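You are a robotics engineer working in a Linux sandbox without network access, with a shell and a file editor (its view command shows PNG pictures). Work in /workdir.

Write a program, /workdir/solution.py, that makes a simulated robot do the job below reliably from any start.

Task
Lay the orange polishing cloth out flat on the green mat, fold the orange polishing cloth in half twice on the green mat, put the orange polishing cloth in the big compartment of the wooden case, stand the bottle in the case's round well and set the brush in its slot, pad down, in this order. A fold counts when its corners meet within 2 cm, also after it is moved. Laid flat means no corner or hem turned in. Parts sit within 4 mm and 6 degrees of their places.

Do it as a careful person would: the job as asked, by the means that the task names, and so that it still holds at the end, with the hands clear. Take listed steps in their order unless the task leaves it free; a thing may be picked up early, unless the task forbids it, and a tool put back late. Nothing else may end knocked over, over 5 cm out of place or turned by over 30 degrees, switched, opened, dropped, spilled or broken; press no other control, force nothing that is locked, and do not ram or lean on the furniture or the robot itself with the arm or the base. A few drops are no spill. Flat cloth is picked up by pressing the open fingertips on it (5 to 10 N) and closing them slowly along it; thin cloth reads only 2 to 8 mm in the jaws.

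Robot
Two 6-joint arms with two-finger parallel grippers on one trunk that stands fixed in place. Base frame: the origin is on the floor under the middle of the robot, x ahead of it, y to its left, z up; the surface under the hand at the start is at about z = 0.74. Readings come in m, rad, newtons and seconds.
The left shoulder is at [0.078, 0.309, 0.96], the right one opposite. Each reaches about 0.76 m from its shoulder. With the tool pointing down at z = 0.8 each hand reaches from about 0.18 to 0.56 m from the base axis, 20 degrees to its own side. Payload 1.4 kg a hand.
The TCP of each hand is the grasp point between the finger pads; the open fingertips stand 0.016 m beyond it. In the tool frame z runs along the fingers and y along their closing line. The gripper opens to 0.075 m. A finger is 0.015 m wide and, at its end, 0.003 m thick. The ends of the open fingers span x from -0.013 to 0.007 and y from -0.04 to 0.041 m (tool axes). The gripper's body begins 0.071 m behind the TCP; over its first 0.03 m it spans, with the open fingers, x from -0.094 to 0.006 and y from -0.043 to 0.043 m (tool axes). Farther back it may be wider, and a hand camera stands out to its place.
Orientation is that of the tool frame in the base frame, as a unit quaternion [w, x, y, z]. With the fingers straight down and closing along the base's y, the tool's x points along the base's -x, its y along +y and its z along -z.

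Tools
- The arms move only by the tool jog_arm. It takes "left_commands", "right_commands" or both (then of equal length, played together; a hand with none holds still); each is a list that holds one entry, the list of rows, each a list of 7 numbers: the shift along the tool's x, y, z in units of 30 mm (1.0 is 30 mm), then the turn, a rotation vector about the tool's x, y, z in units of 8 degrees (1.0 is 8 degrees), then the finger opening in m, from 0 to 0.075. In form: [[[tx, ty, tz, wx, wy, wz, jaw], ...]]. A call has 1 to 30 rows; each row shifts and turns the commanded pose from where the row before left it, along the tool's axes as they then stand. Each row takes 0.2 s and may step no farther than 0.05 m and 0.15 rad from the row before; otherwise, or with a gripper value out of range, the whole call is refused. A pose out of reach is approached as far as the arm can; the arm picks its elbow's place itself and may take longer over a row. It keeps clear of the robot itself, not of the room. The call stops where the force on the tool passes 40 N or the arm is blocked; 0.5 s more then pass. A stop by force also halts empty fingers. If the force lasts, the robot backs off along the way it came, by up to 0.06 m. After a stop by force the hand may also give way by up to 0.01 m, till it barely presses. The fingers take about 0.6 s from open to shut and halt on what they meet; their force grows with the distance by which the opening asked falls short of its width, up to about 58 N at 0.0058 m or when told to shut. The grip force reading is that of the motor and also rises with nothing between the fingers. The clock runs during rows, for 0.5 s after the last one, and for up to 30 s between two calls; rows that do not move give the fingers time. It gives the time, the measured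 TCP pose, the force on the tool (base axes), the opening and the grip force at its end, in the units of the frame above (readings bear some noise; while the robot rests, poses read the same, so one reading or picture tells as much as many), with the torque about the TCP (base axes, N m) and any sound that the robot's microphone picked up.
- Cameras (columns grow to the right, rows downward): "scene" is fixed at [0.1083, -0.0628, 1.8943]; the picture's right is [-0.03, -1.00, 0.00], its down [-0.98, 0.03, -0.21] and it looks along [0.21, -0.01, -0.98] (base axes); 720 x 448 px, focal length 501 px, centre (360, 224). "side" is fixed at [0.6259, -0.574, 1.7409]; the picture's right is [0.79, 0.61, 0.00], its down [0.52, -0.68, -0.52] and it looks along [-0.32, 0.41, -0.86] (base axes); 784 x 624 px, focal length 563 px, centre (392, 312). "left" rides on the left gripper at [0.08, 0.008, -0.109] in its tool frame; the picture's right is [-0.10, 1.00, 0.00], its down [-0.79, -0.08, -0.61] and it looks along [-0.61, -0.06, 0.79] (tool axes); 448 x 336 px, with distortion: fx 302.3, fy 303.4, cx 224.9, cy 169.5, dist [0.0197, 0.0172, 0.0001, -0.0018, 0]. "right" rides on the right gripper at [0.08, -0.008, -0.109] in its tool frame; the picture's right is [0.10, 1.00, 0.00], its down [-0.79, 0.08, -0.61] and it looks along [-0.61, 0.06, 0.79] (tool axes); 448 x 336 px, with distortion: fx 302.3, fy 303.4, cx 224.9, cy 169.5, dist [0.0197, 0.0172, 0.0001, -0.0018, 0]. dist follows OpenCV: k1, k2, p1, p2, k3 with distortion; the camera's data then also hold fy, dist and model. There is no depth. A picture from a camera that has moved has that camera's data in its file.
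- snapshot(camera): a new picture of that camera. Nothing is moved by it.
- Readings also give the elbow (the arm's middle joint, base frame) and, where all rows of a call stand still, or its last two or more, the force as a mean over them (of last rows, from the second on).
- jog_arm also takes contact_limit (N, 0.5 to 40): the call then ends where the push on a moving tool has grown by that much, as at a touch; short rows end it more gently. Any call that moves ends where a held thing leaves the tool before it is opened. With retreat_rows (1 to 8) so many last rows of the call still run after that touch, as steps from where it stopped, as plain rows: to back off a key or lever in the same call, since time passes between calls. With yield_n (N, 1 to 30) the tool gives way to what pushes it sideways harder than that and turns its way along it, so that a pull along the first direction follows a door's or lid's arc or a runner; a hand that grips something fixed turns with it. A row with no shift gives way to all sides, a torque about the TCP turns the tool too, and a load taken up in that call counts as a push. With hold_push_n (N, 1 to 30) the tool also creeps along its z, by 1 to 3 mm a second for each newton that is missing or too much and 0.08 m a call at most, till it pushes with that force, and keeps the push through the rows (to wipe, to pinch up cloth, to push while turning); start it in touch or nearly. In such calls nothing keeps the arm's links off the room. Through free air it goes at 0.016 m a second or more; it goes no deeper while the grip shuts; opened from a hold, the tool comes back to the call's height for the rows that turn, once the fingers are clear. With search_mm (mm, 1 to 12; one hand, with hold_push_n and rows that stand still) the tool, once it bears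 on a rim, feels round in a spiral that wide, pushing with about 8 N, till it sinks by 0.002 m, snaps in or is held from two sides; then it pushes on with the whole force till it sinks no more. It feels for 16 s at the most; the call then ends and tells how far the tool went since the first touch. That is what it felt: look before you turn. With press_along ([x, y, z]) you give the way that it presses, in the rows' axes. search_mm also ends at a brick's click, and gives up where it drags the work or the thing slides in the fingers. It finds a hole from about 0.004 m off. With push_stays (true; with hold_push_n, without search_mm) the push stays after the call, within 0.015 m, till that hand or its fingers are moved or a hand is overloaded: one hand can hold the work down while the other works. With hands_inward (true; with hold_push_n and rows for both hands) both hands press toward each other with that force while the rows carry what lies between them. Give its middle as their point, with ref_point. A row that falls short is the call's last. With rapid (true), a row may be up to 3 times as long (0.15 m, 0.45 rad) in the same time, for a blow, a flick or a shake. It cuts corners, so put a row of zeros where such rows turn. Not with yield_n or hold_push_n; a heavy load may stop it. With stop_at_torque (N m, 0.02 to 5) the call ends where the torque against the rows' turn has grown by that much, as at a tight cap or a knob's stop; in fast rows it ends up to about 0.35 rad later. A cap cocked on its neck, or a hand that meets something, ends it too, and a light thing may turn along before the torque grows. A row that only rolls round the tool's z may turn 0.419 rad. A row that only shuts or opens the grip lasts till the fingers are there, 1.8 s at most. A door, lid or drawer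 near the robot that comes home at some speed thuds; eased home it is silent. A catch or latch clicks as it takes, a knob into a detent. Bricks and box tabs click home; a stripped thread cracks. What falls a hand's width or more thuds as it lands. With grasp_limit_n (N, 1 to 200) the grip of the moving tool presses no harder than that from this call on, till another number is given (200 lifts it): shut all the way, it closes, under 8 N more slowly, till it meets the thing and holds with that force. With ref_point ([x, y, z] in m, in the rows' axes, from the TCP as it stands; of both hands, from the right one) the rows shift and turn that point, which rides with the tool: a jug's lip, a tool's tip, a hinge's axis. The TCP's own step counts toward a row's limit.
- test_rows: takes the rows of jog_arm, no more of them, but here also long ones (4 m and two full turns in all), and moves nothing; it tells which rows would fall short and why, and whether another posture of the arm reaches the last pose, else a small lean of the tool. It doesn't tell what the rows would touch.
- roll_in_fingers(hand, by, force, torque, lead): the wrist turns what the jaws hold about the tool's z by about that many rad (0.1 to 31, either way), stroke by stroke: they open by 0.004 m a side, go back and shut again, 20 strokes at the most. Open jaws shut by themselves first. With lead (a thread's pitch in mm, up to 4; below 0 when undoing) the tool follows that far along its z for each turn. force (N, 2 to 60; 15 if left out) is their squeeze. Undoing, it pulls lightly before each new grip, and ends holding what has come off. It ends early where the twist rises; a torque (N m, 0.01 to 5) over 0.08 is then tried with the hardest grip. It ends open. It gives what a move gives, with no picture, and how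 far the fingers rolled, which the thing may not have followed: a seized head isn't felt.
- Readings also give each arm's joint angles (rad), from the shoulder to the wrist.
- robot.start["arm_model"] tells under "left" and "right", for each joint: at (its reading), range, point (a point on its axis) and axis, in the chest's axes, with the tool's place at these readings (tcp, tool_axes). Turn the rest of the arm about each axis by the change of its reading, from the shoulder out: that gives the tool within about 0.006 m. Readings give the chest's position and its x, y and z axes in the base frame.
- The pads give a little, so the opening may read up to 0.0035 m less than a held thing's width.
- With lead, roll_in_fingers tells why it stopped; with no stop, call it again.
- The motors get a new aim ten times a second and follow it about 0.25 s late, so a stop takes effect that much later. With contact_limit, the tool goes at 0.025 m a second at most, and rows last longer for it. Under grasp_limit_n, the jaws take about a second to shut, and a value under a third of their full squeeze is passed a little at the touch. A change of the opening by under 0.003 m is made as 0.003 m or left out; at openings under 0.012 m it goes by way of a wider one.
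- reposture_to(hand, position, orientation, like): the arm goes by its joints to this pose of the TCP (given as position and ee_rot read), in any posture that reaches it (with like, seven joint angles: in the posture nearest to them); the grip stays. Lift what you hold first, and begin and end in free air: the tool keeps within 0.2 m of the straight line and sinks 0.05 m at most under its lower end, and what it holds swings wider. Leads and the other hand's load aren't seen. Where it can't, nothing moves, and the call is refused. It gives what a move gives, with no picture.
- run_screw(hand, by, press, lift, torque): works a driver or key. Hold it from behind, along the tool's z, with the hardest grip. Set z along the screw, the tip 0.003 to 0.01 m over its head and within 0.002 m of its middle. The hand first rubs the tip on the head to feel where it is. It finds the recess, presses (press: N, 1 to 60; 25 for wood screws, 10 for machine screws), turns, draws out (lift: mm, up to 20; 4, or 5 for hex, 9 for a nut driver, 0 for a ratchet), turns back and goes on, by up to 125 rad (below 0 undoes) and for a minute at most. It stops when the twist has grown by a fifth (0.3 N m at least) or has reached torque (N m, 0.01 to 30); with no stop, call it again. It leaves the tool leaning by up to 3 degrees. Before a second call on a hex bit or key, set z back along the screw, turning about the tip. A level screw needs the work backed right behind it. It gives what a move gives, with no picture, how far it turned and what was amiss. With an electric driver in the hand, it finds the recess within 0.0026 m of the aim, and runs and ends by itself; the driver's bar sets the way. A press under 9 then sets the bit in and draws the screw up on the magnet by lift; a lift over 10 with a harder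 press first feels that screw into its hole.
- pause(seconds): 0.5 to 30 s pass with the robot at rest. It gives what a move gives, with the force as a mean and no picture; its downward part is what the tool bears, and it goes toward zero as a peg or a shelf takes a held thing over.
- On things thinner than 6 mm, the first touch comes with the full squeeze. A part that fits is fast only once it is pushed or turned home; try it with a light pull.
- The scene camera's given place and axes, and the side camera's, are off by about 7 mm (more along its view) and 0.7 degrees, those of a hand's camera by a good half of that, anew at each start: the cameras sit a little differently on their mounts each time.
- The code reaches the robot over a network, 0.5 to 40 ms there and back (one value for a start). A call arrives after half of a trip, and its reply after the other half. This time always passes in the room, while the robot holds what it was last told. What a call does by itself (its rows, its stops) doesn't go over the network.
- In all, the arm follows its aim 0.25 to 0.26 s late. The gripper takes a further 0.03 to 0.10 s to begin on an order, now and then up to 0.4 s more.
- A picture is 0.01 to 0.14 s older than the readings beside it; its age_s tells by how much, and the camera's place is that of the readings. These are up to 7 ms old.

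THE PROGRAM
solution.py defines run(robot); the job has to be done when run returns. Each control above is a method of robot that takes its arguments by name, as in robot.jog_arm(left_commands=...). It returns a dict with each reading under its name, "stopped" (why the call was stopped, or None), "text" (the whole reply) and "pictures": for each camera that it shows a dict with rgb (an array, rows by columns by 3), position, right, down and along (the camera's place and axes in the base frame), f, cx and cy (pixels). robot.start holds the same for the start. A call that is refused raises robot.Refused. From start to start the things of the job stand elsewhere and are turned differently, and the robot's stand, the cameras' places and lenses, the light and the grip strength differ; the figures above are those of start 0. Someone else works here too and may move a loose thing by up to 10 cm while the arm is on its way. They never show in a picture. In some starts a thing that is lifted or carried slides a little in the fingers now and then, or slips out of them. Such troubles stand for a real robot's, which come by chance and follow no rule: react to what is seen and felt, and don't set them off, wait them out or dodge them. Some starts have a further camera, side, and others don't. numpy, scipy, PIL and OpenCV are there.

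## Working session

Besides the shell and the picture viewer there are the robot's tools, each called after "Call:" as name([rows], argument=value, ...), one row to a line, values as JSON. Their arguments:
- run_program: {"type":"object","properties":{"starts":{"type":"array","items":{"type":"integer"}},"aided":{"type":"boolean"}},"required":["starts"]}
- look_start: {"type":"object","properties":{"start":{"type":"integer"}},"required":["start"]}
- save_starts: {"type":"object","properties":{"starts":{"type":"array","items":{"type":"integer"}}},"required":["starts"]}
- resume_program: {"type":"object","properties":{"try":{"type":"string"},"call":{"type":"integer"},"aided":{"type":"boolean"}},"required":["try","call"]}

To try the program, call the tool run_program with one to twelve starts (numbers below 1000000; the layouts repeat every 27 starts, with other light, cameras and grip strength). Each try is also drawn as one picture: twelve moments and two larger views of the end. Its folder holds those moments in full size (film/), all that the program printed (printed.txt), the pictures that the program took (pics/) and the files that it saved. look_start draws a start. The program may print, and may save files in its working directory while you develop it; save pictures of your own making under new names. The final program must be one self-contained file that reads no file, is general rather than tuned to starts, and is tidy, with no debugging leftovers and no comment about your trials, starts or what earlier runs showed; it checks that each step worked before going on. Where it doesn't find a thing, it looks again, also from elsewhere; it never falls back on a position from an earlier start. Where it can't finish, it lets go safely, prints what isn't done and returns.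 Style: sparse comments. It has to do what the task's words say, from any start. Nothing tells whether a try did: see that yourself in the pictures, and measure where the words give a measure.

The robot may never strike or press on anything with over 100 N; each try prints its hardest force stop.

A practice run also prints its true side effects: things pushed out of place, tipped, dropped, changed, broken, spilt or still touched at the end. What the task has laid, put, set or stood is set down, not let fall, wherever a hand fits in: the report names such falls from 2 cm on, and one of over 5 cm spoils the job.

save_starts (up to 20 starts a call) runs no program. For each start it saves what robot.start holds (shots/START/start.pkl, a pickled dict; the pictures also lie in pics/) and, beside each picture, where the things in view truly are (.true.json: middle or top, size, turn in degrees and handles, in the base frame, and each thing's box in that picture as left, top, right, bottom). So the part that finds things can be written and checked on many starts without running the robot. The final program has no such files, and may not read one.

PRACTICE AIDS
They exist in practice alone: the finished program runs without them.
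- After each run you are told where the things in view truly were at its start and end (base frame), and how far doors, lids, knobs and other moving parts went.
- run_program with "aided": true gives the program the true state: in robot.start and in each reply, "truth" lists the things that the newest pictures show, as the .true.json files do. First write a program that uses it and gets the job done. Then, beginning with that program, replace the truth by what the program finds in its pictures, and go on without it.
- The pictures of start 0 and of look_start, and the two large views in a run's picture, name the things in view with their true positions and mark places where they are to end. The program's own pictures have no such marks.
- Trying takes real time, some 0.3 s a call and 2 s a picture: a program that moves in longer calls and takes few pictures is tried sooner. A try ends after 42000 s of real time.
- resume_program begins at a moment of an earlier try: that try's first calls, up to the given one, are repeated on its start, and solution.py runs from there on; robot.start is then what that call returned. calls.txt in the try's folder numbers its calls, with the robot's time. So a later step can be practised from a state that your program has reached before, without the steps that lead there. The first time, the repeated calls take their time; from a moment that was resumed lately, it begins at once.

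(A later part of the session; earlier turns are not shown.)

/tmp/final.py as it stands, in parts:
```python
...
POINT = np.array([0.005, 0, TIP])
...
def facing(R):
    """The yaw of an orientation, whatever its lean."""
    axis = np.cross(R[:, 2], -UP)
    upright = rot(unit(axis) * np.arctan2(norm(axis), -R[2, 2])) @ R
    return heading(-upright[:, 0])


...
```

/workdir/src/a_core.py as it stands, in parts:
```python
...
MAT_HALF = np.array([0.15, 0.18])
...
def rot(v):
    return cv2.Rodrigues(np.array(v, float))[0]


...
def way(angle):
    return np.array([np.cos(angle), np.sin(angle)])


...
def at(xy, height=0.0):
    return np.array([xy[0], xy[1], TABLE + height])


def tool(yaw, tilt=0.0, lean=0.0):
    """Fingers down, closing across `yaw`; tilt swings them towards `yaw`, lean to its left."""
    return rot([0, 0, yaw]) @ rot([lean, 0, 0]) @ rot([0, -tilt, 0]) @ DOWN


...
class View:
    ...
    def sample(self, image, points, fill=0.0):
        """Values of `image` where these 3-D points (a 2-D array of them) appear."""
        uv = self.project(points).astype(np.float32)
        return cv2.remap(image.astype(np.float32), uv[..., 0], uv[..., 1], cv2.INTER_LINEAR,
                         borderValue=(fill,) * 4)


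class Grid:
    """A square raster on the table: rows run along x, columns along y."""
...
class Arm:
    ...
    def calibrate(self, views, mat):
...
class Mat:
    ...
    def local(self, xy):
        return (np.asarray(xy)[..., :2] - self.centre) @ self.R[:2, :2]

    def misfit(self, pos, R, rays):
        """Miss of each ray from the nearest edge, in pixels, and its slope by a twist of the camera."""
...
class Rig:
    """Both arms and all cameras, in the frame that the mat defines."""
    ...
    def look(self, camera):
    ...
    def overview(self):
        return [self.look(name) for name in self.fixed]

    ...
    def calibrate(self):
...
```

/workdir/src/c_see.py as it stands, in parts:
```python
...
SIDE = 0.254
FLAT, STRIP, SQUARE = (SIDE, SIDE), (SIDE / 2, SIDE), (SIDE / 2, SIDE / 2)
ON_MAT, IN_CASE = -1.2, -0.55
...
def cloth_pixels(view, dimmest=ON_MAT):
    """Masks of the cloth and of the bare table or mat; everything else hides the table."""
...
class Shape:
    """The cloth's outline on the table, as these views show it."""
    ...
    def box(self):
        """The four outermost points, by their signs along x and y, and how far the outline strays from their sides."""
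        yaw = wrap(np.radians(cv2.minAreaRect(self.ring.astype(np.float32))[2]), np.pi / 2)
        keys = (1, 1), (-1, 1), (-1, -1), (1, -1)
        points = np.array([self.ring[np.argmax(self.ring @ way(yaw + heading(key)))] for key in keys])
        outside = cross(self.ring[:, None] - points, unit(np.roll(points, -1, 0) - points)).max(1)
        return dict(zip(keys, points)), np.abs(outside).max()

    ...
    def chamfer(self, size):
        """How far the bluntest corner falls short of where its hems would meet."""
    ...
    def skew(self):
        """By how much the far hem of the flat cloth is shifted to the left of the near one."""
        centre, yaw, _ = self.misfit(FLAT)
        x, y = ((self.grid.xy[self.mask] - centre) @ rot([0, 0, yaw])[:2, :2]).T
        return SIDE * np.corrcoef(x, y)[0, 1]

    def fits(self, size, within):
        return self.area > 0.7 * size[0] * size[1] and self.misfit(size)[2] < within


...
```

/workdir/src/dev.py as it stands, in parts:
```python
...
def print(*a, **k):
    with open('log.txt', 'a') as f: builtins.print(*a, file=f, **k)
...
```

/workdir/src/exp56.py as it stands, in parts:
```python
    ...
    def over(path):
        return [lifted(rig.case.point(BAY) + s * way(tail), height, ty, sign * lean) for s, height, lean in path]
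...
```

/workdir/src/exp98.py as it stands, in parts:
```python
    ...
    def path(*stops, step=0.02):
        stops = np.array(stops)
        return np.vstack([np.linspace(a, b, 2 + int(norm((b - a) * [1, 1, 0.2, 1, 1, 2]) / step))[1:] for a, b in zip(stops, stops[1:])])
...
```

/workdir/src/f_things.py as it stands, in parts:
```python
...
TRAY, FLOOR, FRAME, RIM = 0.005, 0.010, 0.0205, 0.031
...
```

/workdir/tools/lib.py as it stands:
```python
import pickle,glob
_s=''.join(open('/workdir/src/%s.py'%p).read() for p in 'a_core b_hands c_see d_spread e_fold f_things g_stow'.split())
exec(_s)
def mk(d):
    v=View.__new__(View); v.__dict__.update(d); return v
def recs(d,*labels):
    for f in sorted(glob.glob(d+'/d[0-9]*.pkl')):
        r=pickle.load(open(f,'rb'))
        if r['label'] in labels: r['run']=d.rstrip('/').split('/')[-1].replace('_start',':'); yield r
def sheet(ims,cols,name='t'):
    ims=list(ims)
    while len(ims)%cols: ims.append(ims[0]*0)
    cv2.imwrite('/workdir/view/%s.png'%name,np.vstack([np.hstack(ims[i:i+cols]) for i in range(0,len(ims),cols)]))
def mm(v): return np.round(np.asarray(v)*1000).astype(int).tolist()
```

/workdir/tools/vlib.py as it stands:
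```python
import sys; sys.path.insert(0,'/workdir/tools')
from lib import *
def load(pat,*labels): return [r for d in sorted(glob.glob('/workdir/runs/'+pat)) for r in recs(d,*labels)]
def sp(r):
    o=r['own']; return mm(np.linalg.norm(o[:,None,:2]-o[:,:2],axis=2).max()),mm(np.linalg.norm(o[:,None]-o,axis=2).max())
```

View /workdir/view/a.png

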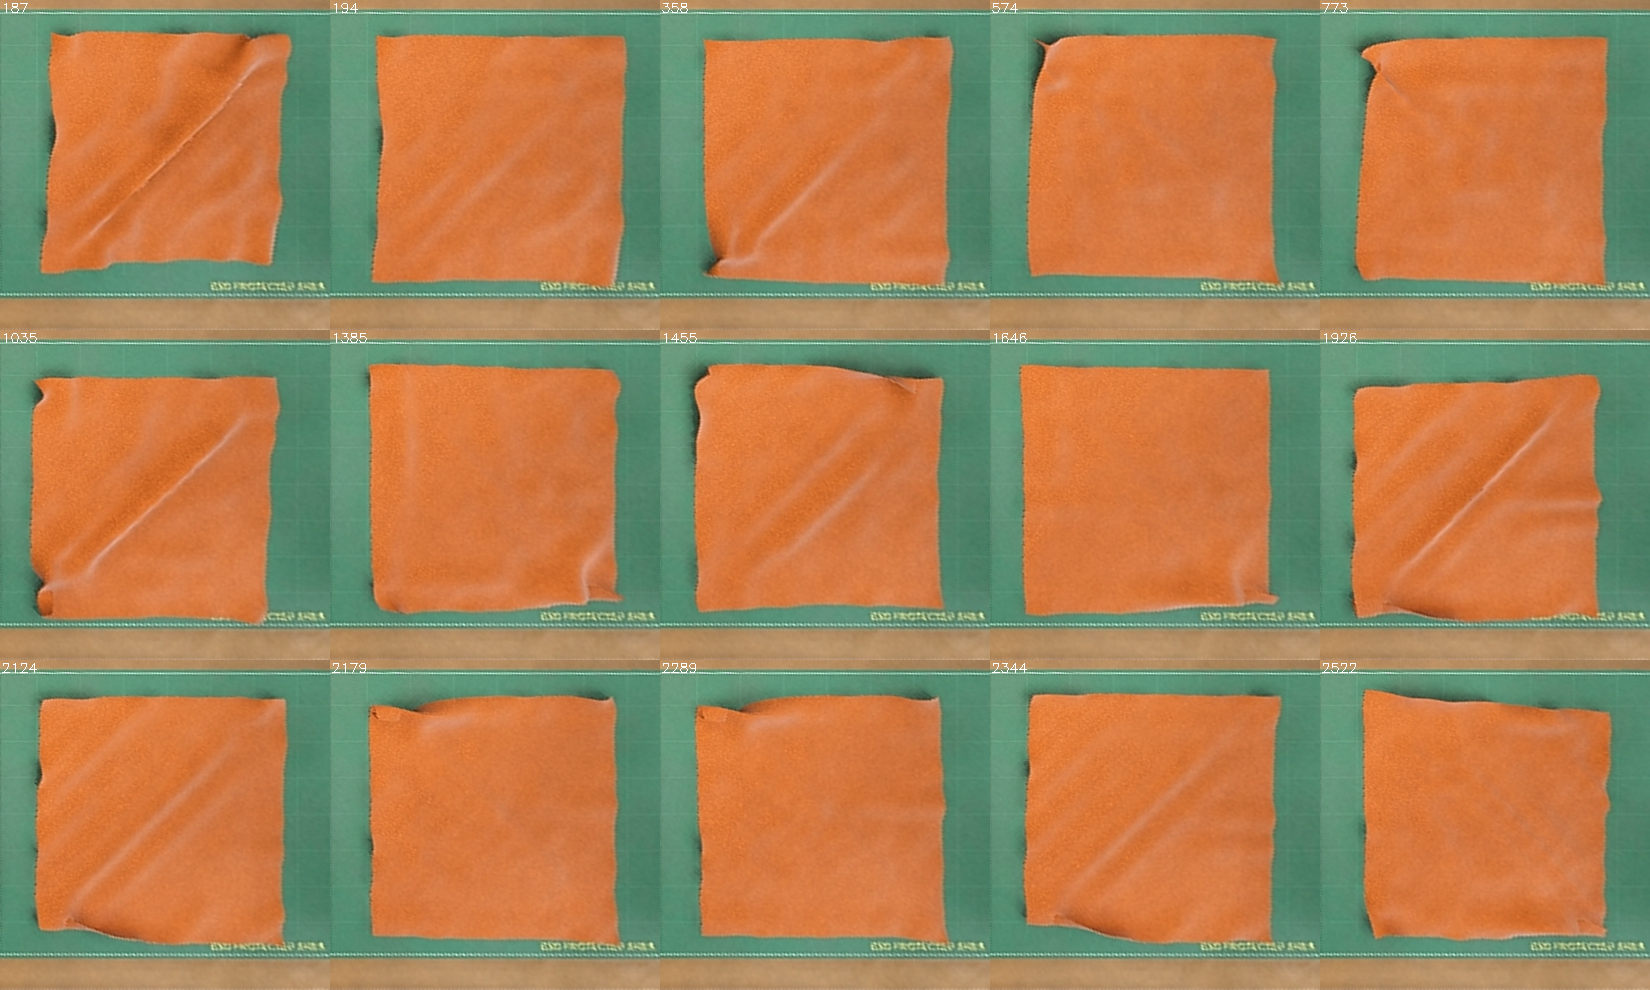

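```bash
cd /workdir/tools && cat > g3.py <<'E'
import sys,glob,json,cv2,numpy as np,os
ims=[]
for s in sys.argv[1:]:
    d='/workdir/runs/270_start'+s
    seq=sorted((int(b.split('_')[0]),b.split('_')[1][:-4]) for b in map(os.path.basename,glob.glob(d+'/pics/*.png')))
    for i in range(30,len(seq)-4):
        if [c for _,c in seq[i:i+4]]==['right']*4 and seq[i-1][1] in('scene','side') and seq[i+3][0]-seq[i][0]<=7:
            f=d+'/pics/%03d_right.png'%seq[i][0]; c=json.load(open(f[:-3]+'json')); im=cv2.imread(f)
            a=cv2.resize(im[20:260,104:344],(208,208),interpolation=cv2.INTER_AREA); cv2.putText(a,'%s:%d'%(s,seq[i][0]),(1,12),0,0.45,(255,255,255),1)
            b=cv2.resize(cv2.imread(d+'/pics/%03d_right.png'%seq[i+1][0])[20:200,134:314],(208,208),interpolation=cv2.INTER_CUBIC)
            ims.append(np.hstack([a,b]))
cols=4
while len(ims)%cols: ims.append(ims[0]*0)
cv2.imwrite('/workdir/view/a.png',np.vstack([np.hstack(ims[i:i+cols]) for i in range(0,len(ims),cols)]))
E
python3 g3.py 1009 1010 1011 1008
```

```text
(no output)
```

View /workdir/view/a.png

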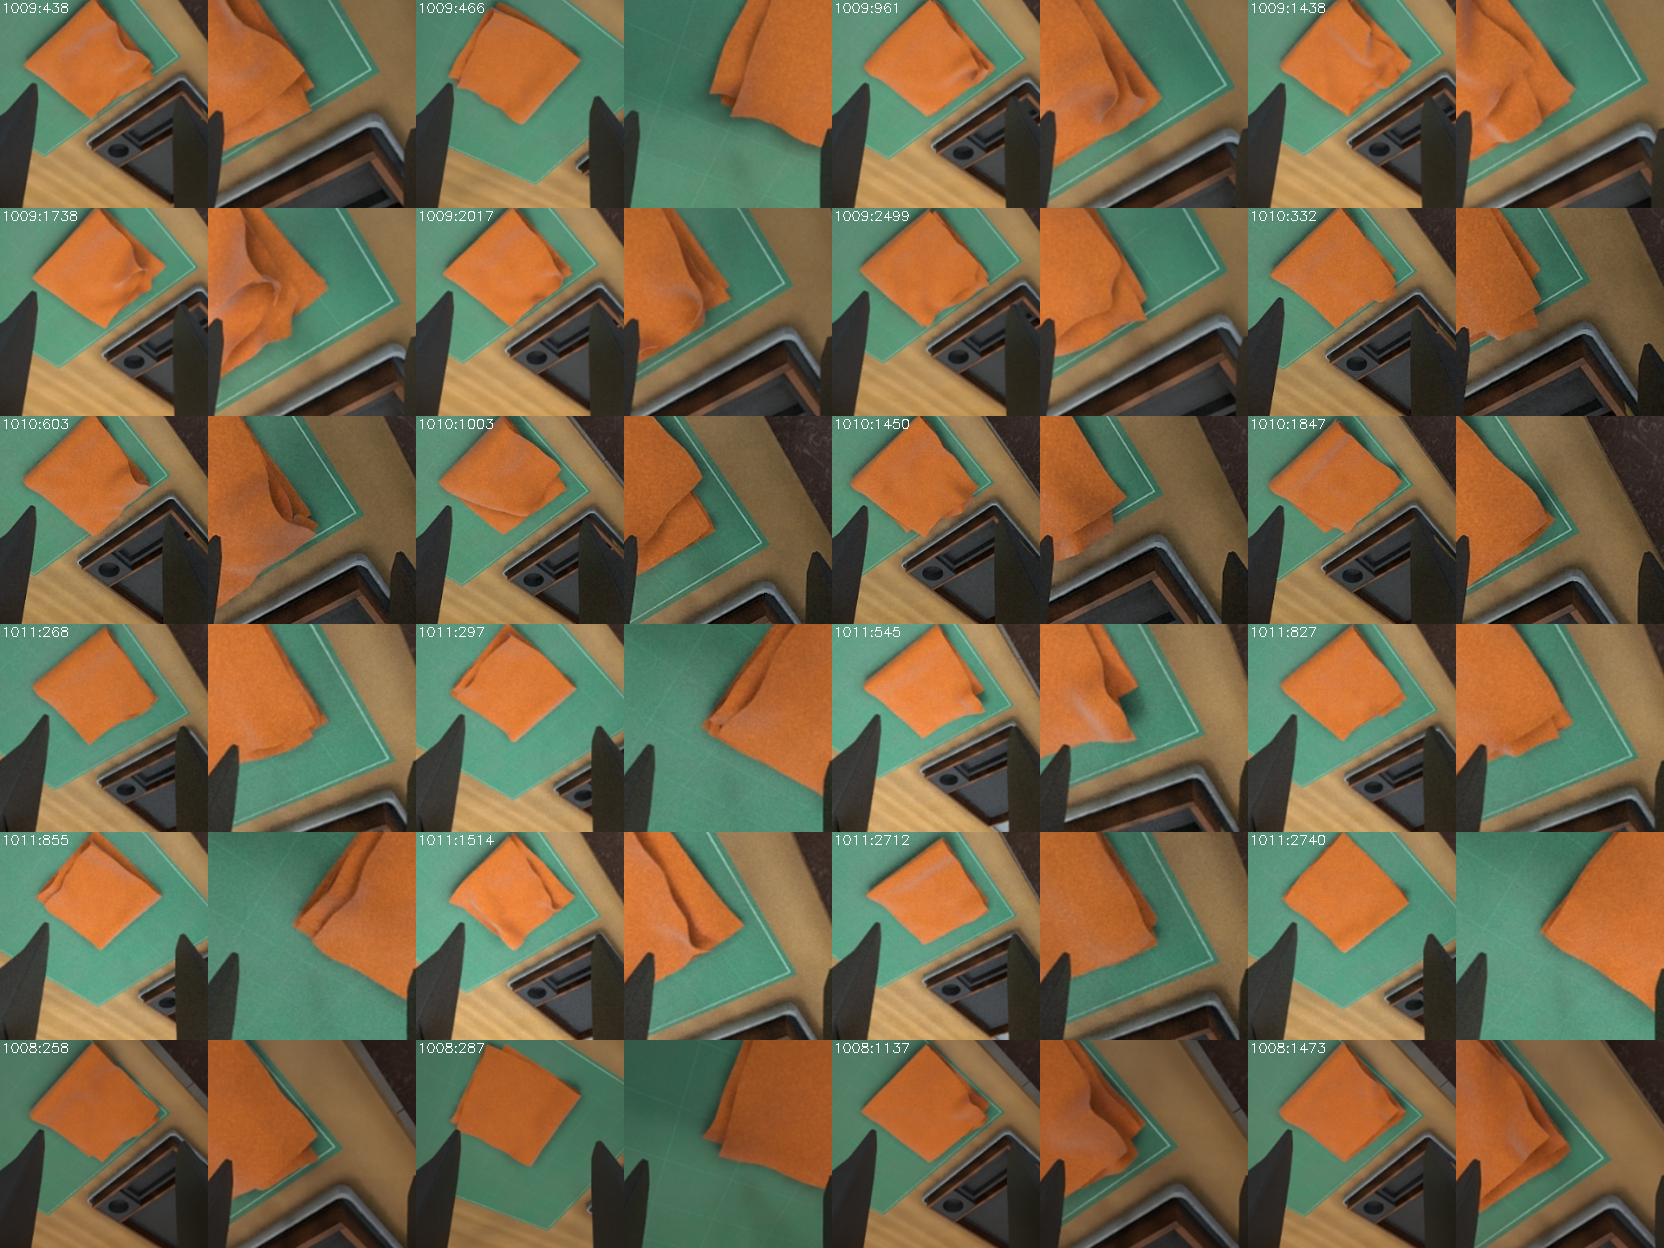

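```bash
cd /workdir/tools && cat > g4.py <<'E'
from vlib import *
import json,os
def ext(shape,key):
    centre,yaw,mis=shape.misfit(SQUARE)
    axes=-rot([0,0,yaw])[:2,:2]*key
    x,y=((shape.ring-centre)@axes).T; y=y-y.min()
    return [np.ptp(x[(y>a)&(y<b)]) for a,b in((0,0.04),(0.09,0.2))],np.ptp(y),axes
rows=[]
for r in load('26[689]_*','bay','sq'):
    v=mk(r['views'][0]); o=r['own']
    if sp(r)[0]>45: continue
    bay=r['label']=='bay'
    if bay: sh=Shape([v],Grid(r['case'][0][:2]+[0,0.03],0.11,0.001),height=FLOOR+0.004,dimmest=IN_CASE)
    else: sh=Shape([v],Grid(o[:,:2].mean(0)+[0.063,-0.063],0.11,0.001),(),0.004)
    if not sh.fits(SQUARE,0.018): continue
    (e0,e1),ey,axes=ext(sh,(1,-1) if bay else (-1,1))
    c=o[:,:2]@axes; c-=c[np.argmin(o[:,2])]
    rows.append((r['label'],mm(e0),mm(e1),mm(ey),r['run'],sp(r)[0],mm(np.ptp(c[:,0]))))
seen=set()
for lab in('bay','sq'):
    out=[]
    for z in sorted(rows):
        if z[0]==lab and (z[0],z[4],z[5]//3) not in seen: seen.add((z[0],z[4],z[5]//3)); out.append('%d,%d,%d:%d/%d'%(z[1],z[2],z[3],z[6],z[5]))
    print(lab,' '.join(out))
E
timeout 100 python3 g4.py &
cd /workdir; for d in runs/26[89]_*; do echo "${d##*/}: $(grep tent $d/log.txt | sed 's/.*tent //; s/ true / t/; s/\] \[.*/]/; s/, /,/g' | tr '\n' ' ')"; done | cut -c1-330; grep -n "^def iron" -A16 src/b_hands.py | grep -v DEV; grep -n "^def pinch(" -A42 src/b_hands.py | grep -v DEV; grep -n "def __init__" -A12 src/c_see.py src/a_core.py | grep -A12 "picture\|robot)" | head -40; wait
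```

```text
268_start193: l [105,107] t[104,-104] r [107,104] t[109,-102] 
268_start202: l [103,107] t[104,-105] r [106,101] t[105,-96] 
268_start204: l [105,109] t[102,-109] r [107,108] t[103,-97] l [104,107] t[98,-107] r [109,103] t[108,-102] 
268_start206: l [105,109] t[104,-103] r [108,104] t[105,-98] 
268_start207: l [106,111] t[105,-106] r [108,108] t[107,-105] l [104,107] t[104,-105] r [109,105] t[108,-102] 
268_start208: l [104,110] t[104,-107] r [106,107] t[106,-104] 
268_start209: l [103,108] t[103,-107] r [108,103] t[105,-104] l [104,107] t[102,-104] r [105,100] t[103,-102] 
268_start210: l [104,116] t[102,-110] r [108,108] t[111,-103] 
268_start215: l [105,109] t[97,-108] r [108,105] t[107,-99] 
268_start221: l [104,83] t[100,-75] r [106,105] t[106,-103] l [102,104] t[100,-107] r [107,103] t[98,-103] 
268_start224: l [103,107] t[101,-103] r [107,102] t[107,-98] l [104,107] t[100,-102] r [108,103] t[107,-102] l [103,107] t[98,-105] r [109,104] t[102,-100] 
268_start228: l [105,105] t[102,-104] r [106,102] t[107,-101] 
269_start193: l [105,109] t[105,-107] r [110,106] t[104,-106] 
269_start202: l [104,109] t[101,-106] r [106,105] t[106,-100] 
269_start204: l [105,108] t[103,-107] r [109,104] t[106,-103] l [103,109] t[102,-106] r [107,104] t[103,-103] 
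269_start206: l [105,108] t[103,-106] r [108,104] t[110,-99] l [105,109] t[103,-104] r [103,103] t[107,-104] 
269_start207: l [104,109] t[99,-106] r [102,107] t[97,-102] l [104,108] t[102,-100] r [109,105] t[109,-101] 
269_start208: l [104,109] t[106,-107] r [109,102] t[107,-104] 
269_start209: l [105,107] t[102,-105] r [107,102] t[105,-103] l [104,108] t[102,-107] r [109,104] t[108,-98] 
269_start215: l [104,108] t[106,-105] r [106,103] t[103,-102] 
269_start216: l [105,109] t[100,-108] r [107,101] t[103,-98] 
269_start221: l [105,109] t[101,-105] r [109,104] t[105,-102] l [104,108] t[101,-108] r [110,102] t[105,-104] 
269_start224: l [107,108] t[102,-107] r [107,106] t[107,-102] l [106,107] t[105,-106] r [107,103] t[107,-100] 
269_start228: l [104,110] t[104,-107] r [106,104] t[104,-102] l [103,109] t[102,-111] r [107,105] t[106,-105] 
186:def iron(rig, places, gap, push):
187-    """Undoes a pinch: the fingertips bear lightly on the cloth and spread it as they open."""
188-    rig.move({arm: tipped(xy, 0.006, R) for arm, (xy, R) in places.items()}, speed=0.1)
189-    for arm in places:
190-        arm.holding = 0.0
191-    rig.send({arm: [(arm.pressing(tipped(xy, 0, R), push), t * gap) for t in (0, 0, 0.25, 0.5, 0.75, 1, 1)]
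192-              for arm, (xy, R) in places.items()})
193-    rig.move({arm: [tipped(xy, h, R) for h in (0.01, 0.04)] for arm, (xy, R) in places.items()}, speed=0.12)
194-
195-
196-def stroke(rig, strokes):
197-    """Each arm sets its shut fingertips on the cloth and drags it along its (from, to)."""
198-    def along(arm, share, height):
199-        start, end = strokes[arm]
200-        return nearest(rig, arm, start + (end - start) * share, height, tools[arm])
201-
202-    tools = {}
142:def pinch(rig, places, gap=GAP, push=6.0, floor=0.0, ease=0.0):
143-    """Each arm presses its open fingertips on the cloth at its (xy, orientation) and shuts them.
144-    At the opening `ease` they stop pressing: the ridge then stands, and stays in their middle."""
145-    def bear(steps):
146-        rig.send({arm: [(arm.pressing(tipped(xy, floor, R), force), jaw) for force, jaw in steps]
147-                  for arm, (xy, R) in places.items()})
148-
149-    down = {arm: [tipped(xy, floor + h, R) for h in (0.03, 0.008)] for arm, (xy, R) in places.items()}
150-    if not rig.move(down, speed=0.12, jaw=gap):
151-        return None
152-    bear([(force, gap) for force in np.linspace(0, push, 4)])
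153-    if ease:
154-        bear([(push, jaw) for jaw in np.linspace(gap, ease, int((gap - ease) / 0.005) + 1)[1:]] + [(LIGHT, ease)] * 3)
155-        bear([(LIGHT, jaw) for jaw in np.linspace(ease, 0, 5)[1:]])
156-    else:
157-        rig.grip(list(places), 0, 4 if gap < 0.061 and push < 9 else 12)
158-    rig.move({arm: tipped(xy, floor + 0.015, R) for arm, (xy, R) in places.items()}, speed=0.1)
159-    return all([clasps(arm) for arm in places])
160-
161-
162-def clasps(arm):
163-    """Whether there is cloth in the shut jaws; if so, each move from now on watches that it stays."""
164-    arm.holding = CLOTH if arm.width > CLOTH else 0.0
165-    return bool(arm.holding)
166-
167-
168-def unclasp(rig, arms, gap):
169-    for arm in arms:
170-        arm.holding = 0.0
171-    rig.grip(arms, gap, 2)
172-
173-
174-def back_off(rig, arms):
175-    """Draws each hand back along its fingers and up."""
176-    poses = {arm: arm.aim for arm in arms if tip(arm)[2] < 0.13}
177-    if poses:
178-        rig.swing({arm: (p - 0.04 * R[:, 2] + UP * max(0.01, 0.06 - tip(arm)[2]), R) for arm, (p, R) in poses.items()})
179-
180-
181-def let_go(rig, arms, gap=0.025):
182-    unclasp(rig, arms, gap)
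183-    back_off(rig, arms)
184-
src/a_core.py:478:    def __init__(self, robot):
src/a_core.py-479-        self.robot = robot
src/a_core.py-480-        self.left, self.right = self.arms = [Arm(side, robot.start) for side in ("left", "right")]
src/a_core.py-481-        self.fixed = {name: None for name in ("scene", "side") if name in robot.start["pictures"]}
src/a_core.py-482-        self.mat = self.edge = self.case = None
src/a_core.py-483-        self.wood = {}
src/a_core.py-484-        self.obstacles = []
src/a_core.py-485-        self.curl = 0.003
src/a_core.py-486-        self.time = 0.0
src/a_core.py-487-
src/a_core.py-488-    def other(self, arm):
src/a_core.py-489-        return self.left if arm is self.right else self.right
src/a_core.py-490-
bay 128,141,141:4/30 129,130,134:10/20 130,130,128:2/16 130,135,135:5/24 131,130,134:8/9 131,133,135:4/27 131,135,141:17/32 132,122,129:6/9 132,132,130:5/10 132,135,131:8/9 133,129,132:5/16 133,131,131:5/5 133,134,135:3/8 133,135,133:2/2 133,136,147:6/33 134,129,135:7/23 134,134,131:13/15 134,134,133:2/7 134,134,134:3/3 134,134,134:2/10 134,135,131:8/10 134,135,135:4/6 134,136,132:3/4 135,136,131:5/6 136,131,131:4/4 136,132,130:13/13 137,132,144:9/35 137,133,130:11/11 137,137,145:6/35 138,131,135:9/9 138,137,131:4/5 139,134,132:8/8 139,137,135:5/5 140,130,138:15/31 140,134,141:27/35 141,133,142:14/24 141,136,132:9/9 142,134,142:24/31
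sq 125,133,131:7/8 127,132,129:2/7 127,133,130:2/7 127,134,132:4/12 127,135,131:5/7 128,131,132:3/13 128,131,134:5/14 128,133,131:9/10 128,133,132:5/19 128,134,133:8/13 128,135,128:1/5 128,135,134:13/24 129,130,133:4/9 129,132,134:12/17 129,132,134:3/10 129,133,130:11/14 129,134,132:5/7 129,137,132:7/11 129,137,136:14/25 130,130,133:6/15 130,130,134:6/14 130,132,144:17/36 130,133,133:5/10 130,133,133:5/15 130,134,132:17/19 130,134,136:11/14 130,135,131:2/8 130,136,131:8/14 131,132,133:5/8 131,132,135:10/21 131,137,133:25/26 131,137,133:13/19 132,130,133:7/9 132,131,137:7/7 132,134,134:10/26 132,136,141:31/41 133,131,132:8/17 133,132,134:9/9 133,132,138:9/14 133,134,130:10/19 133,134,132:8/8 133,135,131:19/22 133,136,132:5/15 133,137,132:15/15 134,132,133:12/13 134,134,133:12/14 135,133,133:18/20 135,133,136:17/19 135,138,138:7/12 137,136,137:12/22 137,137,140:17/30 138,134,134:13/21 138,137,140:20/31 139,136,131:14/15
```

```bash
cd /workdir/tools && grep -n "^class View" -A14 ../src/a_core.py | tail -12; grep -n "    def look" -A16 ../src/a_core.py; cat > g5.py <<'E'
import sys,glob,json,cv2,numpy as np,os
ims=[]
def add(s,lo,hi):
    d='/workdir/runs/270_start%d'%s
    for n in range(lo,hi):
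        for cam in('left','right'):
            f=d+'/pics/%03d_%s.png'%(n,cam)
            if os.path.exists(f):
                im=cv2.resize(cv2.imread(f)[:280],(416,260),interpolation=cv2.INTER_AREA); cv2.putText(im,'%d:%d%s'%(s,n,cam[0]),(1,12),0,0.45,(255,255,255),1); ims.append(im)
for n in (1065,1656,2233,2376): add(1011,n-10,n-6)
add(1010,1895,1912)
ims=ims[:8]+ims[8:][-4:]
while len(ims)%4: ims.append(ims[0]*0)
cv2.imwrite('/workdir/view/a.png',np.vstack([np.hstack(ims[i:i+4]) for i in range(0,len(ims),4)]))
E
python3 g5.py; ls ../runs/270_start1010/pics | grep png | sort -n | tail -48 | tr '\n' ' ' | sed 's/.png//g'
```

```text
84-    def __init__(self, pic):
85-        self.rgb = np.asarray(pic["rgb"])
86-        self.pos = np.array(pic["position"], float)
87-        axes = np.array([pic["right"], pic["down"], pic["along"]], float).T
88-        self.R = Rotation.from_matrix(axes).as_matrix()
89-        self.K = np.array([[pic["f"], 0, pic["cx"] - 0.5],
90-                           [0, pic.get("fy", pic["f"]), pic["cy"] - 0.5], [0, 0, 1]], float)
91-        self.dist = np.array(pic.get("dist", np.zeros(5)), float)
92-        self.hidden = np.zeros(self.rgb.shape[:2], np.uint8)
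93-
94-    def hide(self, points):
95-        hull = cv2.convexHull(np.round(self.project(points)).astype(np.int32))
583:    def look(self, camera):
584-        name = camera.side if isinstance(camera, Arm) else camera
585-        view = View(self.robot.snapshot(camera=name)["pictures"][name])
586-        view.wood = self.wood.get(name)
587-        if isinstance(camera, Arm):
588-            camera.place(view)
589-            view.hidden[262:, 70:] = 1
590-            for side, part in product((1, -1), FINGER):
591-                view.hide(view.tool[0] + ((part + [0, camera.width / 2, 0]) * [1, side, 1]) @ view.tool[1].T)
592-        elif self.fixed[name] is not None:
593-            view.pos, view.R = self.fixed[name]
594-        return view
595-
596-    def overview(self):
597-        return [self.look(name) for name in self.fixed]
598-
599-    def home(self, arm, aside=0.52):
1863_side 1865_right 1872_scene 1873_side 1875_scene 1876_side 1877_left 1879_left 1882_right 1893_scene 1894_side 1896_right 1908_scene 1909_side 1911_left 1913_left 1915_left 1917_left 1919_scene 1920_side 1921_left 1923_left 1926_left 1928_left 1930_left 1934_left 1936_left 1946_left 1948_scene 1949_side 1950_left 1952_left 1955_left 1957_left 1959_left 1963_left 1970_scene 1971_side 1972_left 1974_left 1977_left 1979_left 1981_left 1985_left 1987_left 1995_left 1997_left 1999_left 
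```

View /workdir/view/a.png

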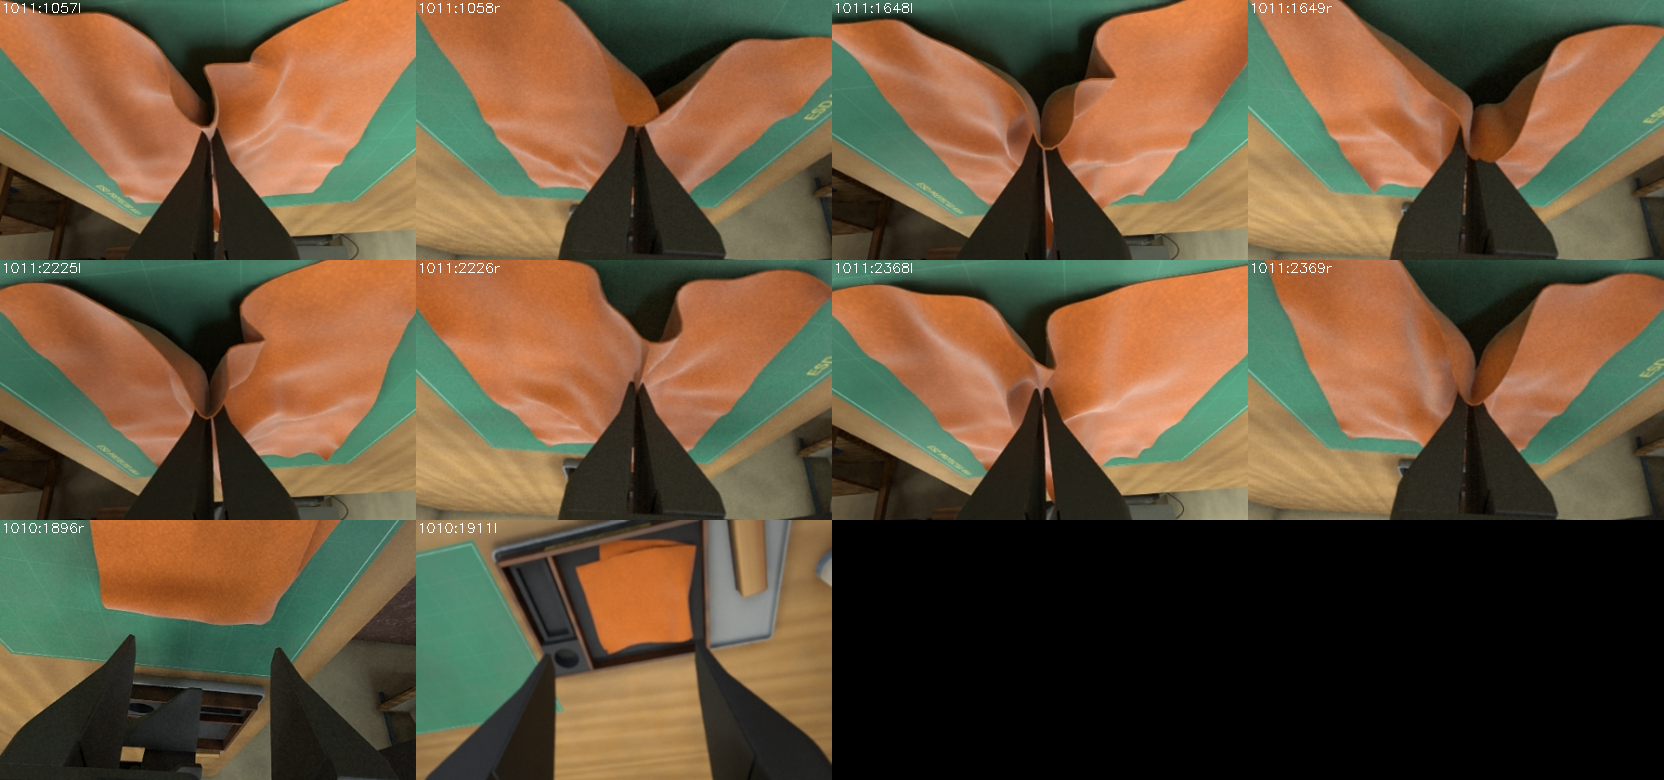

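```bash
cd /workdir/tools && cat > g6.py <<'E'
from vlib import *
import json,os,sys
class Fake:
    def __init__(s,n):
        s.d='/workdir/runs/270_start%d/pics/'%n; s.at=0
        s.seq=sorted((int(b.split('_')[0]),b.split('_')[1][:-4]) for b in os.listdir(s.d) if b.endswith('png'))
        s.start=pickle.load(open(sorted(glob.glob('/workdir/shots/*/start.pkl'))[0],'rb'))
        s.start['pictures']={c:s.pic(0,c) for k,c in s.seq if k==0}; s.start['stopped']=None; s.start['text']=''
    def pic(s,k,c):
        f=s.d+'%03d_%s.'%(k,c); return dict(json.load(open(f+'json')),rgb=cv2.imread(f+'png')[...,::-1].copy())
    def snapshot(s,camera):
        s.at=next(k for k,c in s.seq if k>s.at and c==camera); return dict(pictures={camera:s.pic(s.at,camera)})
    def jog_arm(s,**k): return s.start
def make(n):
    rig=Rig(Fake(n)); rig.park=lambda *a,**k:True; rig.swing=rig.move=lambda *a,**k:True
    rig.calibrate(); print(n,'cal',rig.robot.at,[round(a.fit,2) for a in rig.arms],mm(rig.mat.centre)); return rig
def ext(shape,key):
    centre,yaw,mis=shape.misfit(SQUARE)
    x,y=((shape.ring-centre)@(-rot([0,0,yaw])[:2,:2]*key)).T; y=y-y.min()
    return mm([np.ptp(x[y<0.04]),np.ptp(x[y>0.09]),np.ptp(y),mis])
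if sys.argv[1]=='a':
    rig=make(1011)
    for n in (1057,1648,1691,2225,2275,2325,2368,2449,2671):
        rig.robot.at=n-1; out=[]
        for arm in rig.arms:
            arm.width=0.002; view=rig.look(arm); grip=(view.tool[0]+view.tool[1]@POINT)[:2]+[0.0025,0]; yaw=facing(view.tool[1])
            for side in (1,-1):
                points=np.array([[at(grip+t*way(yaw)+s*way(yaw+side*np.pi/2),0.002) for s in np.arange(0.05,0.135,0.001)] for t in np.arange(0,0.025,0.003)])
                out.append(0.05+0.001*np.median(view.sample(cloth_pixels(view)[0],points).sum(1)))
        print(n,rig.robot.at,mm(out))
    rig=make(1010)
    for n,arm,c,h,dim,key in((1847,rig.right,(0.41,-0.02),0.004,ON_MAT,(-1,1)),(1911,rig.left,(0.433,0.25),FLOOR+0.004,IN_CASE,(1,-1))):
        rig.robot.at=n-1; print(n,ext(Shape([rig.look(arm)],Grid(np.array(c),0.14,0.001),(),h,dim),key))
else:
    rig=make(1001); out=[]
    for n in (193,350,357,406,420,511,518,559,566,573,614,621,628,709,772,834,944,1034,1089,1147,1257,1377,1384,1454,1509,1563,1625,1632,1645,1815,1877,1925,1987,2035,2109,2123,2171,2178,2233,2288,2343,2521,2576,2670,2753):
        rig.robot.at=n-1; sh=Shape(rig.overview(),Grid(rig.mat.centre,0.2,0.0015))
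        if sh.area<0.04: continue
        c,yaw,_=sh.misfit(FLAT); over=np.abs((sh.ring-c)@rot([0,0,yaw])[:2,:2])-np.array(FLAT)/2
        st=np.abs(over.max(1))
        print(n,'a%d'%(100*sh.area/SIDE**2),mm([sh.misfit(FLAT,k)[2] for k in(0.003,0.012,0.02)]),'mid',mm([st[over.min(1)<-k].max() for k in(0.05,0.07)]),'ch',mm(sh.chamfer(FLAT)),'box',mm(sh.box()[1]),'yaw%.2f'%(yaw-rig.mat.yaw),'on',mm((MAT_HALF-np.abs(rig.mat.local(sh.ring))).min()),'sk',mm(sh.skew()))
E
(timeout 90 python3 g6.py a > /tmp/a.txt 2>&1 &  timeout 90 python3 g6.py b > /tmp/b.txt 2>&1; wait); tail -15 /tmp/a.txt; tail -48 /tmp/b.txt
```

```text
1011 cal 51 [np.float64(0.14), np.float64(0.27)] [481, -3]
1057 1058 [99, 93, 108, 101]
1648 1649 [103, 87, 90, 103]
1691 1692 [111, 97, 89, 120]
2225 2226 [102, 89, 90, 119]
2275 2276 [104, 87, 90, 120]
2325 2326 [103, 86, 93, 97]
2368 2369 [111, 89, 92, 101]
2449 2450 [104, 107, 107, 107]
2671 2672 [104, 108, 112, 103]
1010 cal 51 [np.float64(0.2), np.float64(0.26)] [480, -101]
1847 [143, 133, 136, 14]
1911 [153, 145, 144, 15]
1001 cal 51 [np.float64(0.21), np.float64(0.25)] [523, -4]
193 a99 [6, 6, 6] mid [6, 6] ch 7 box 7 yaw-0.01 on 17 sk -7
350 a94 [10, 10, 10] mid [9, 8] ch 4 box 9 yaw0.02 on 21 sk -8
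357 a97 [10, 10, 10] mid [5, 5] ch 5 box 9 yaw0.00 on 17 sk 1
406 a91 [17, 17, 17] mid [16, 12] ch 7 box 10 yaw-0.12 on -8 sk 5
420 a90 [21, 17, 17] mid [14, 13] ch 8 box 14 yaw-0.03 on 20 sk -2
511 a95 [11, 11, 11] mid [7, 5] ch 6 box 9 yaw0.00 on 13 sk 6
518 a92 [10, 10, 10] mid [10, 9] ch 4 box 5 yaw0.02 on 10 sk -13
559 a97 [13, 10, 10] mid [5, 4] ch 7 box 9 yaw-0.03 on 19 sk -6
566 a93 [9, 9, 9] mid [8, 7] ch 5 box 7 yaw-0.02 on 21 sk 6
573 a96 [12, 12, 12] mid [5, 4] ch 4 box 7 yaw-0.01 on 21 sk -6
614 a97 [10, 10, 10] mid [6, 6] ch 6 box 12 yaw-0.02 on 12 sk -3
621 a97 [16, 16, 16] mid [8, 5] ch 4 box 10 yaw-0.03 on 10 sk 18
628 a95 [10, 10, 10] mid [7, 6] ch 3 box 4 yaw-0.01 on 10 sk 1
709 a93 [12, 12, 12] mid [9, 9] ch 4 box 7 yaw0.02 on 21 sk 1
772 a97 [12, 12, 12] mid [9, 6] ch 5 box 11 yaw-0.02 on 18 sk -10
834 a99 [11, 11, 11] mid [5, 4] ch 4 box 7 yaw-0.03 on 13 sk 5
944 a99 [15, 15, 15] mid [6, 3] ch 6 box 12 yaw-0.02 on 13 sk 6
1034 a94 [15, 15, 15] mid [10, 9] ch 4 box 9 yaw-0.01 on 9 sk -8
1089 a92 [15, 12, 12] mid [12, 10] ch 9 box 16 yaw-0.00 on 23 sk 3
1147 a95 [15, 15, 15] mid [9, 8] ch 5 box 6 yaw-0.02 on 19 sk -6
1257 a95 [16, 16, 16] mid [9, 8] ch 5 box 7 yaw-0.00 on 20 sk -6
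1377 a90 [17, 14, 14] mid [14, 14] ch 7 box 9 yaw-0.05 on 18 sk 15
1384 a97 [11, 11, 11] mid [10, 5] ch 9 box 11 yaw0.01 on 18 sk -2
1454 a95 [13, 13, 13] mid [11, 11] ch 12 box 14 yaw-0.00 on 19 sk 5
1509 a94 [14, 14, 14] mid [12, 10] ch 5 box 6 yaw-0.01 on 21 sk 6
1563 a96 [13, 13, 13] mid [13, 11] ch 7 box 10 yaw0.02 on 16 sk 0
1625 a97 [10, 10, 10] mid [9, 5] ch 4 box 6 yaw0.00 on 19 sk -3
1632 a92 [13, 13, 13] mid [13, 10] ch 4 box 5 yaw-0.03 on 21 sk 8
1645 a99 [10, 10, 10] mid [9, 6] ch 3 box 6 yaw0.01 on 15 sk -6
1815 a89 [24, 23, 23] mid [19, 12] ch 3 box 9 yaw0.01 on 19 sk 30
1877 a95 [10, 10, 10] mid [8, 6] ch 5 box 6 yaw-0.01 on 24 sk 4
1925 a94 [12, 12, 12] mid [12, 11] ch 6 box 8 yaw0.01 on 11 sk -8
1987 a95 [14, 14, 14] mid [10, 7] ch 3 box 8 yaw0.04 on 22 sk 2
2035 a93 [11, 11, 11] mid [11, 9] ch 4 box 7 yaw0.00 on 13 sk -8
2109 a96 [11, 11, 11] mid [11, 8] ch 7 box 10 yaw-0.05 on 15 sk 0
2123 a98 [11, 11, 11] mid [11, 7] ch 4 box 9 yaw-0.03 on 18 sk 3
2171 a94 [14, 14, 14] mid [14, 8] ch 5 box 7 yaw-0.03 on 20 sk 5
2178 a97 [14, 14, 14] mid [12, 6] ch 4 box 8 yaw0.01 on 19 sk -2
2233 a97 [11, 11, 11] mid [10, 8] ch 5 box 10 yaw-0.03 on 18 sk 0
2288 a96 [14, 14, 14] mid [11, 7] ch 3 box 7 yaw0.02 on 19 sk 0
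2343 a98 [11, 11, 11] mid [10, 6] ch 5 box 11 yaw-0.04 on 19 sk 3
2521 a93 [13, 13, 13] mid [13, 11] ch 7 box 8 yaw-0.02 on 22 sk 10
2576 a95 [12, 12, 12] mid [12, 12] ch 3 box 6 yaw0.01 on 17 sk -1
2670 a94 [15, 11, 11] mid [10, 8] ch 11 box 12 yaw0.03 on 12 sk 9
2753 a88 [28, 27, 27] mid [26, 21] ch 18 box 24 yaw-0.03 on 19 sk 33
```

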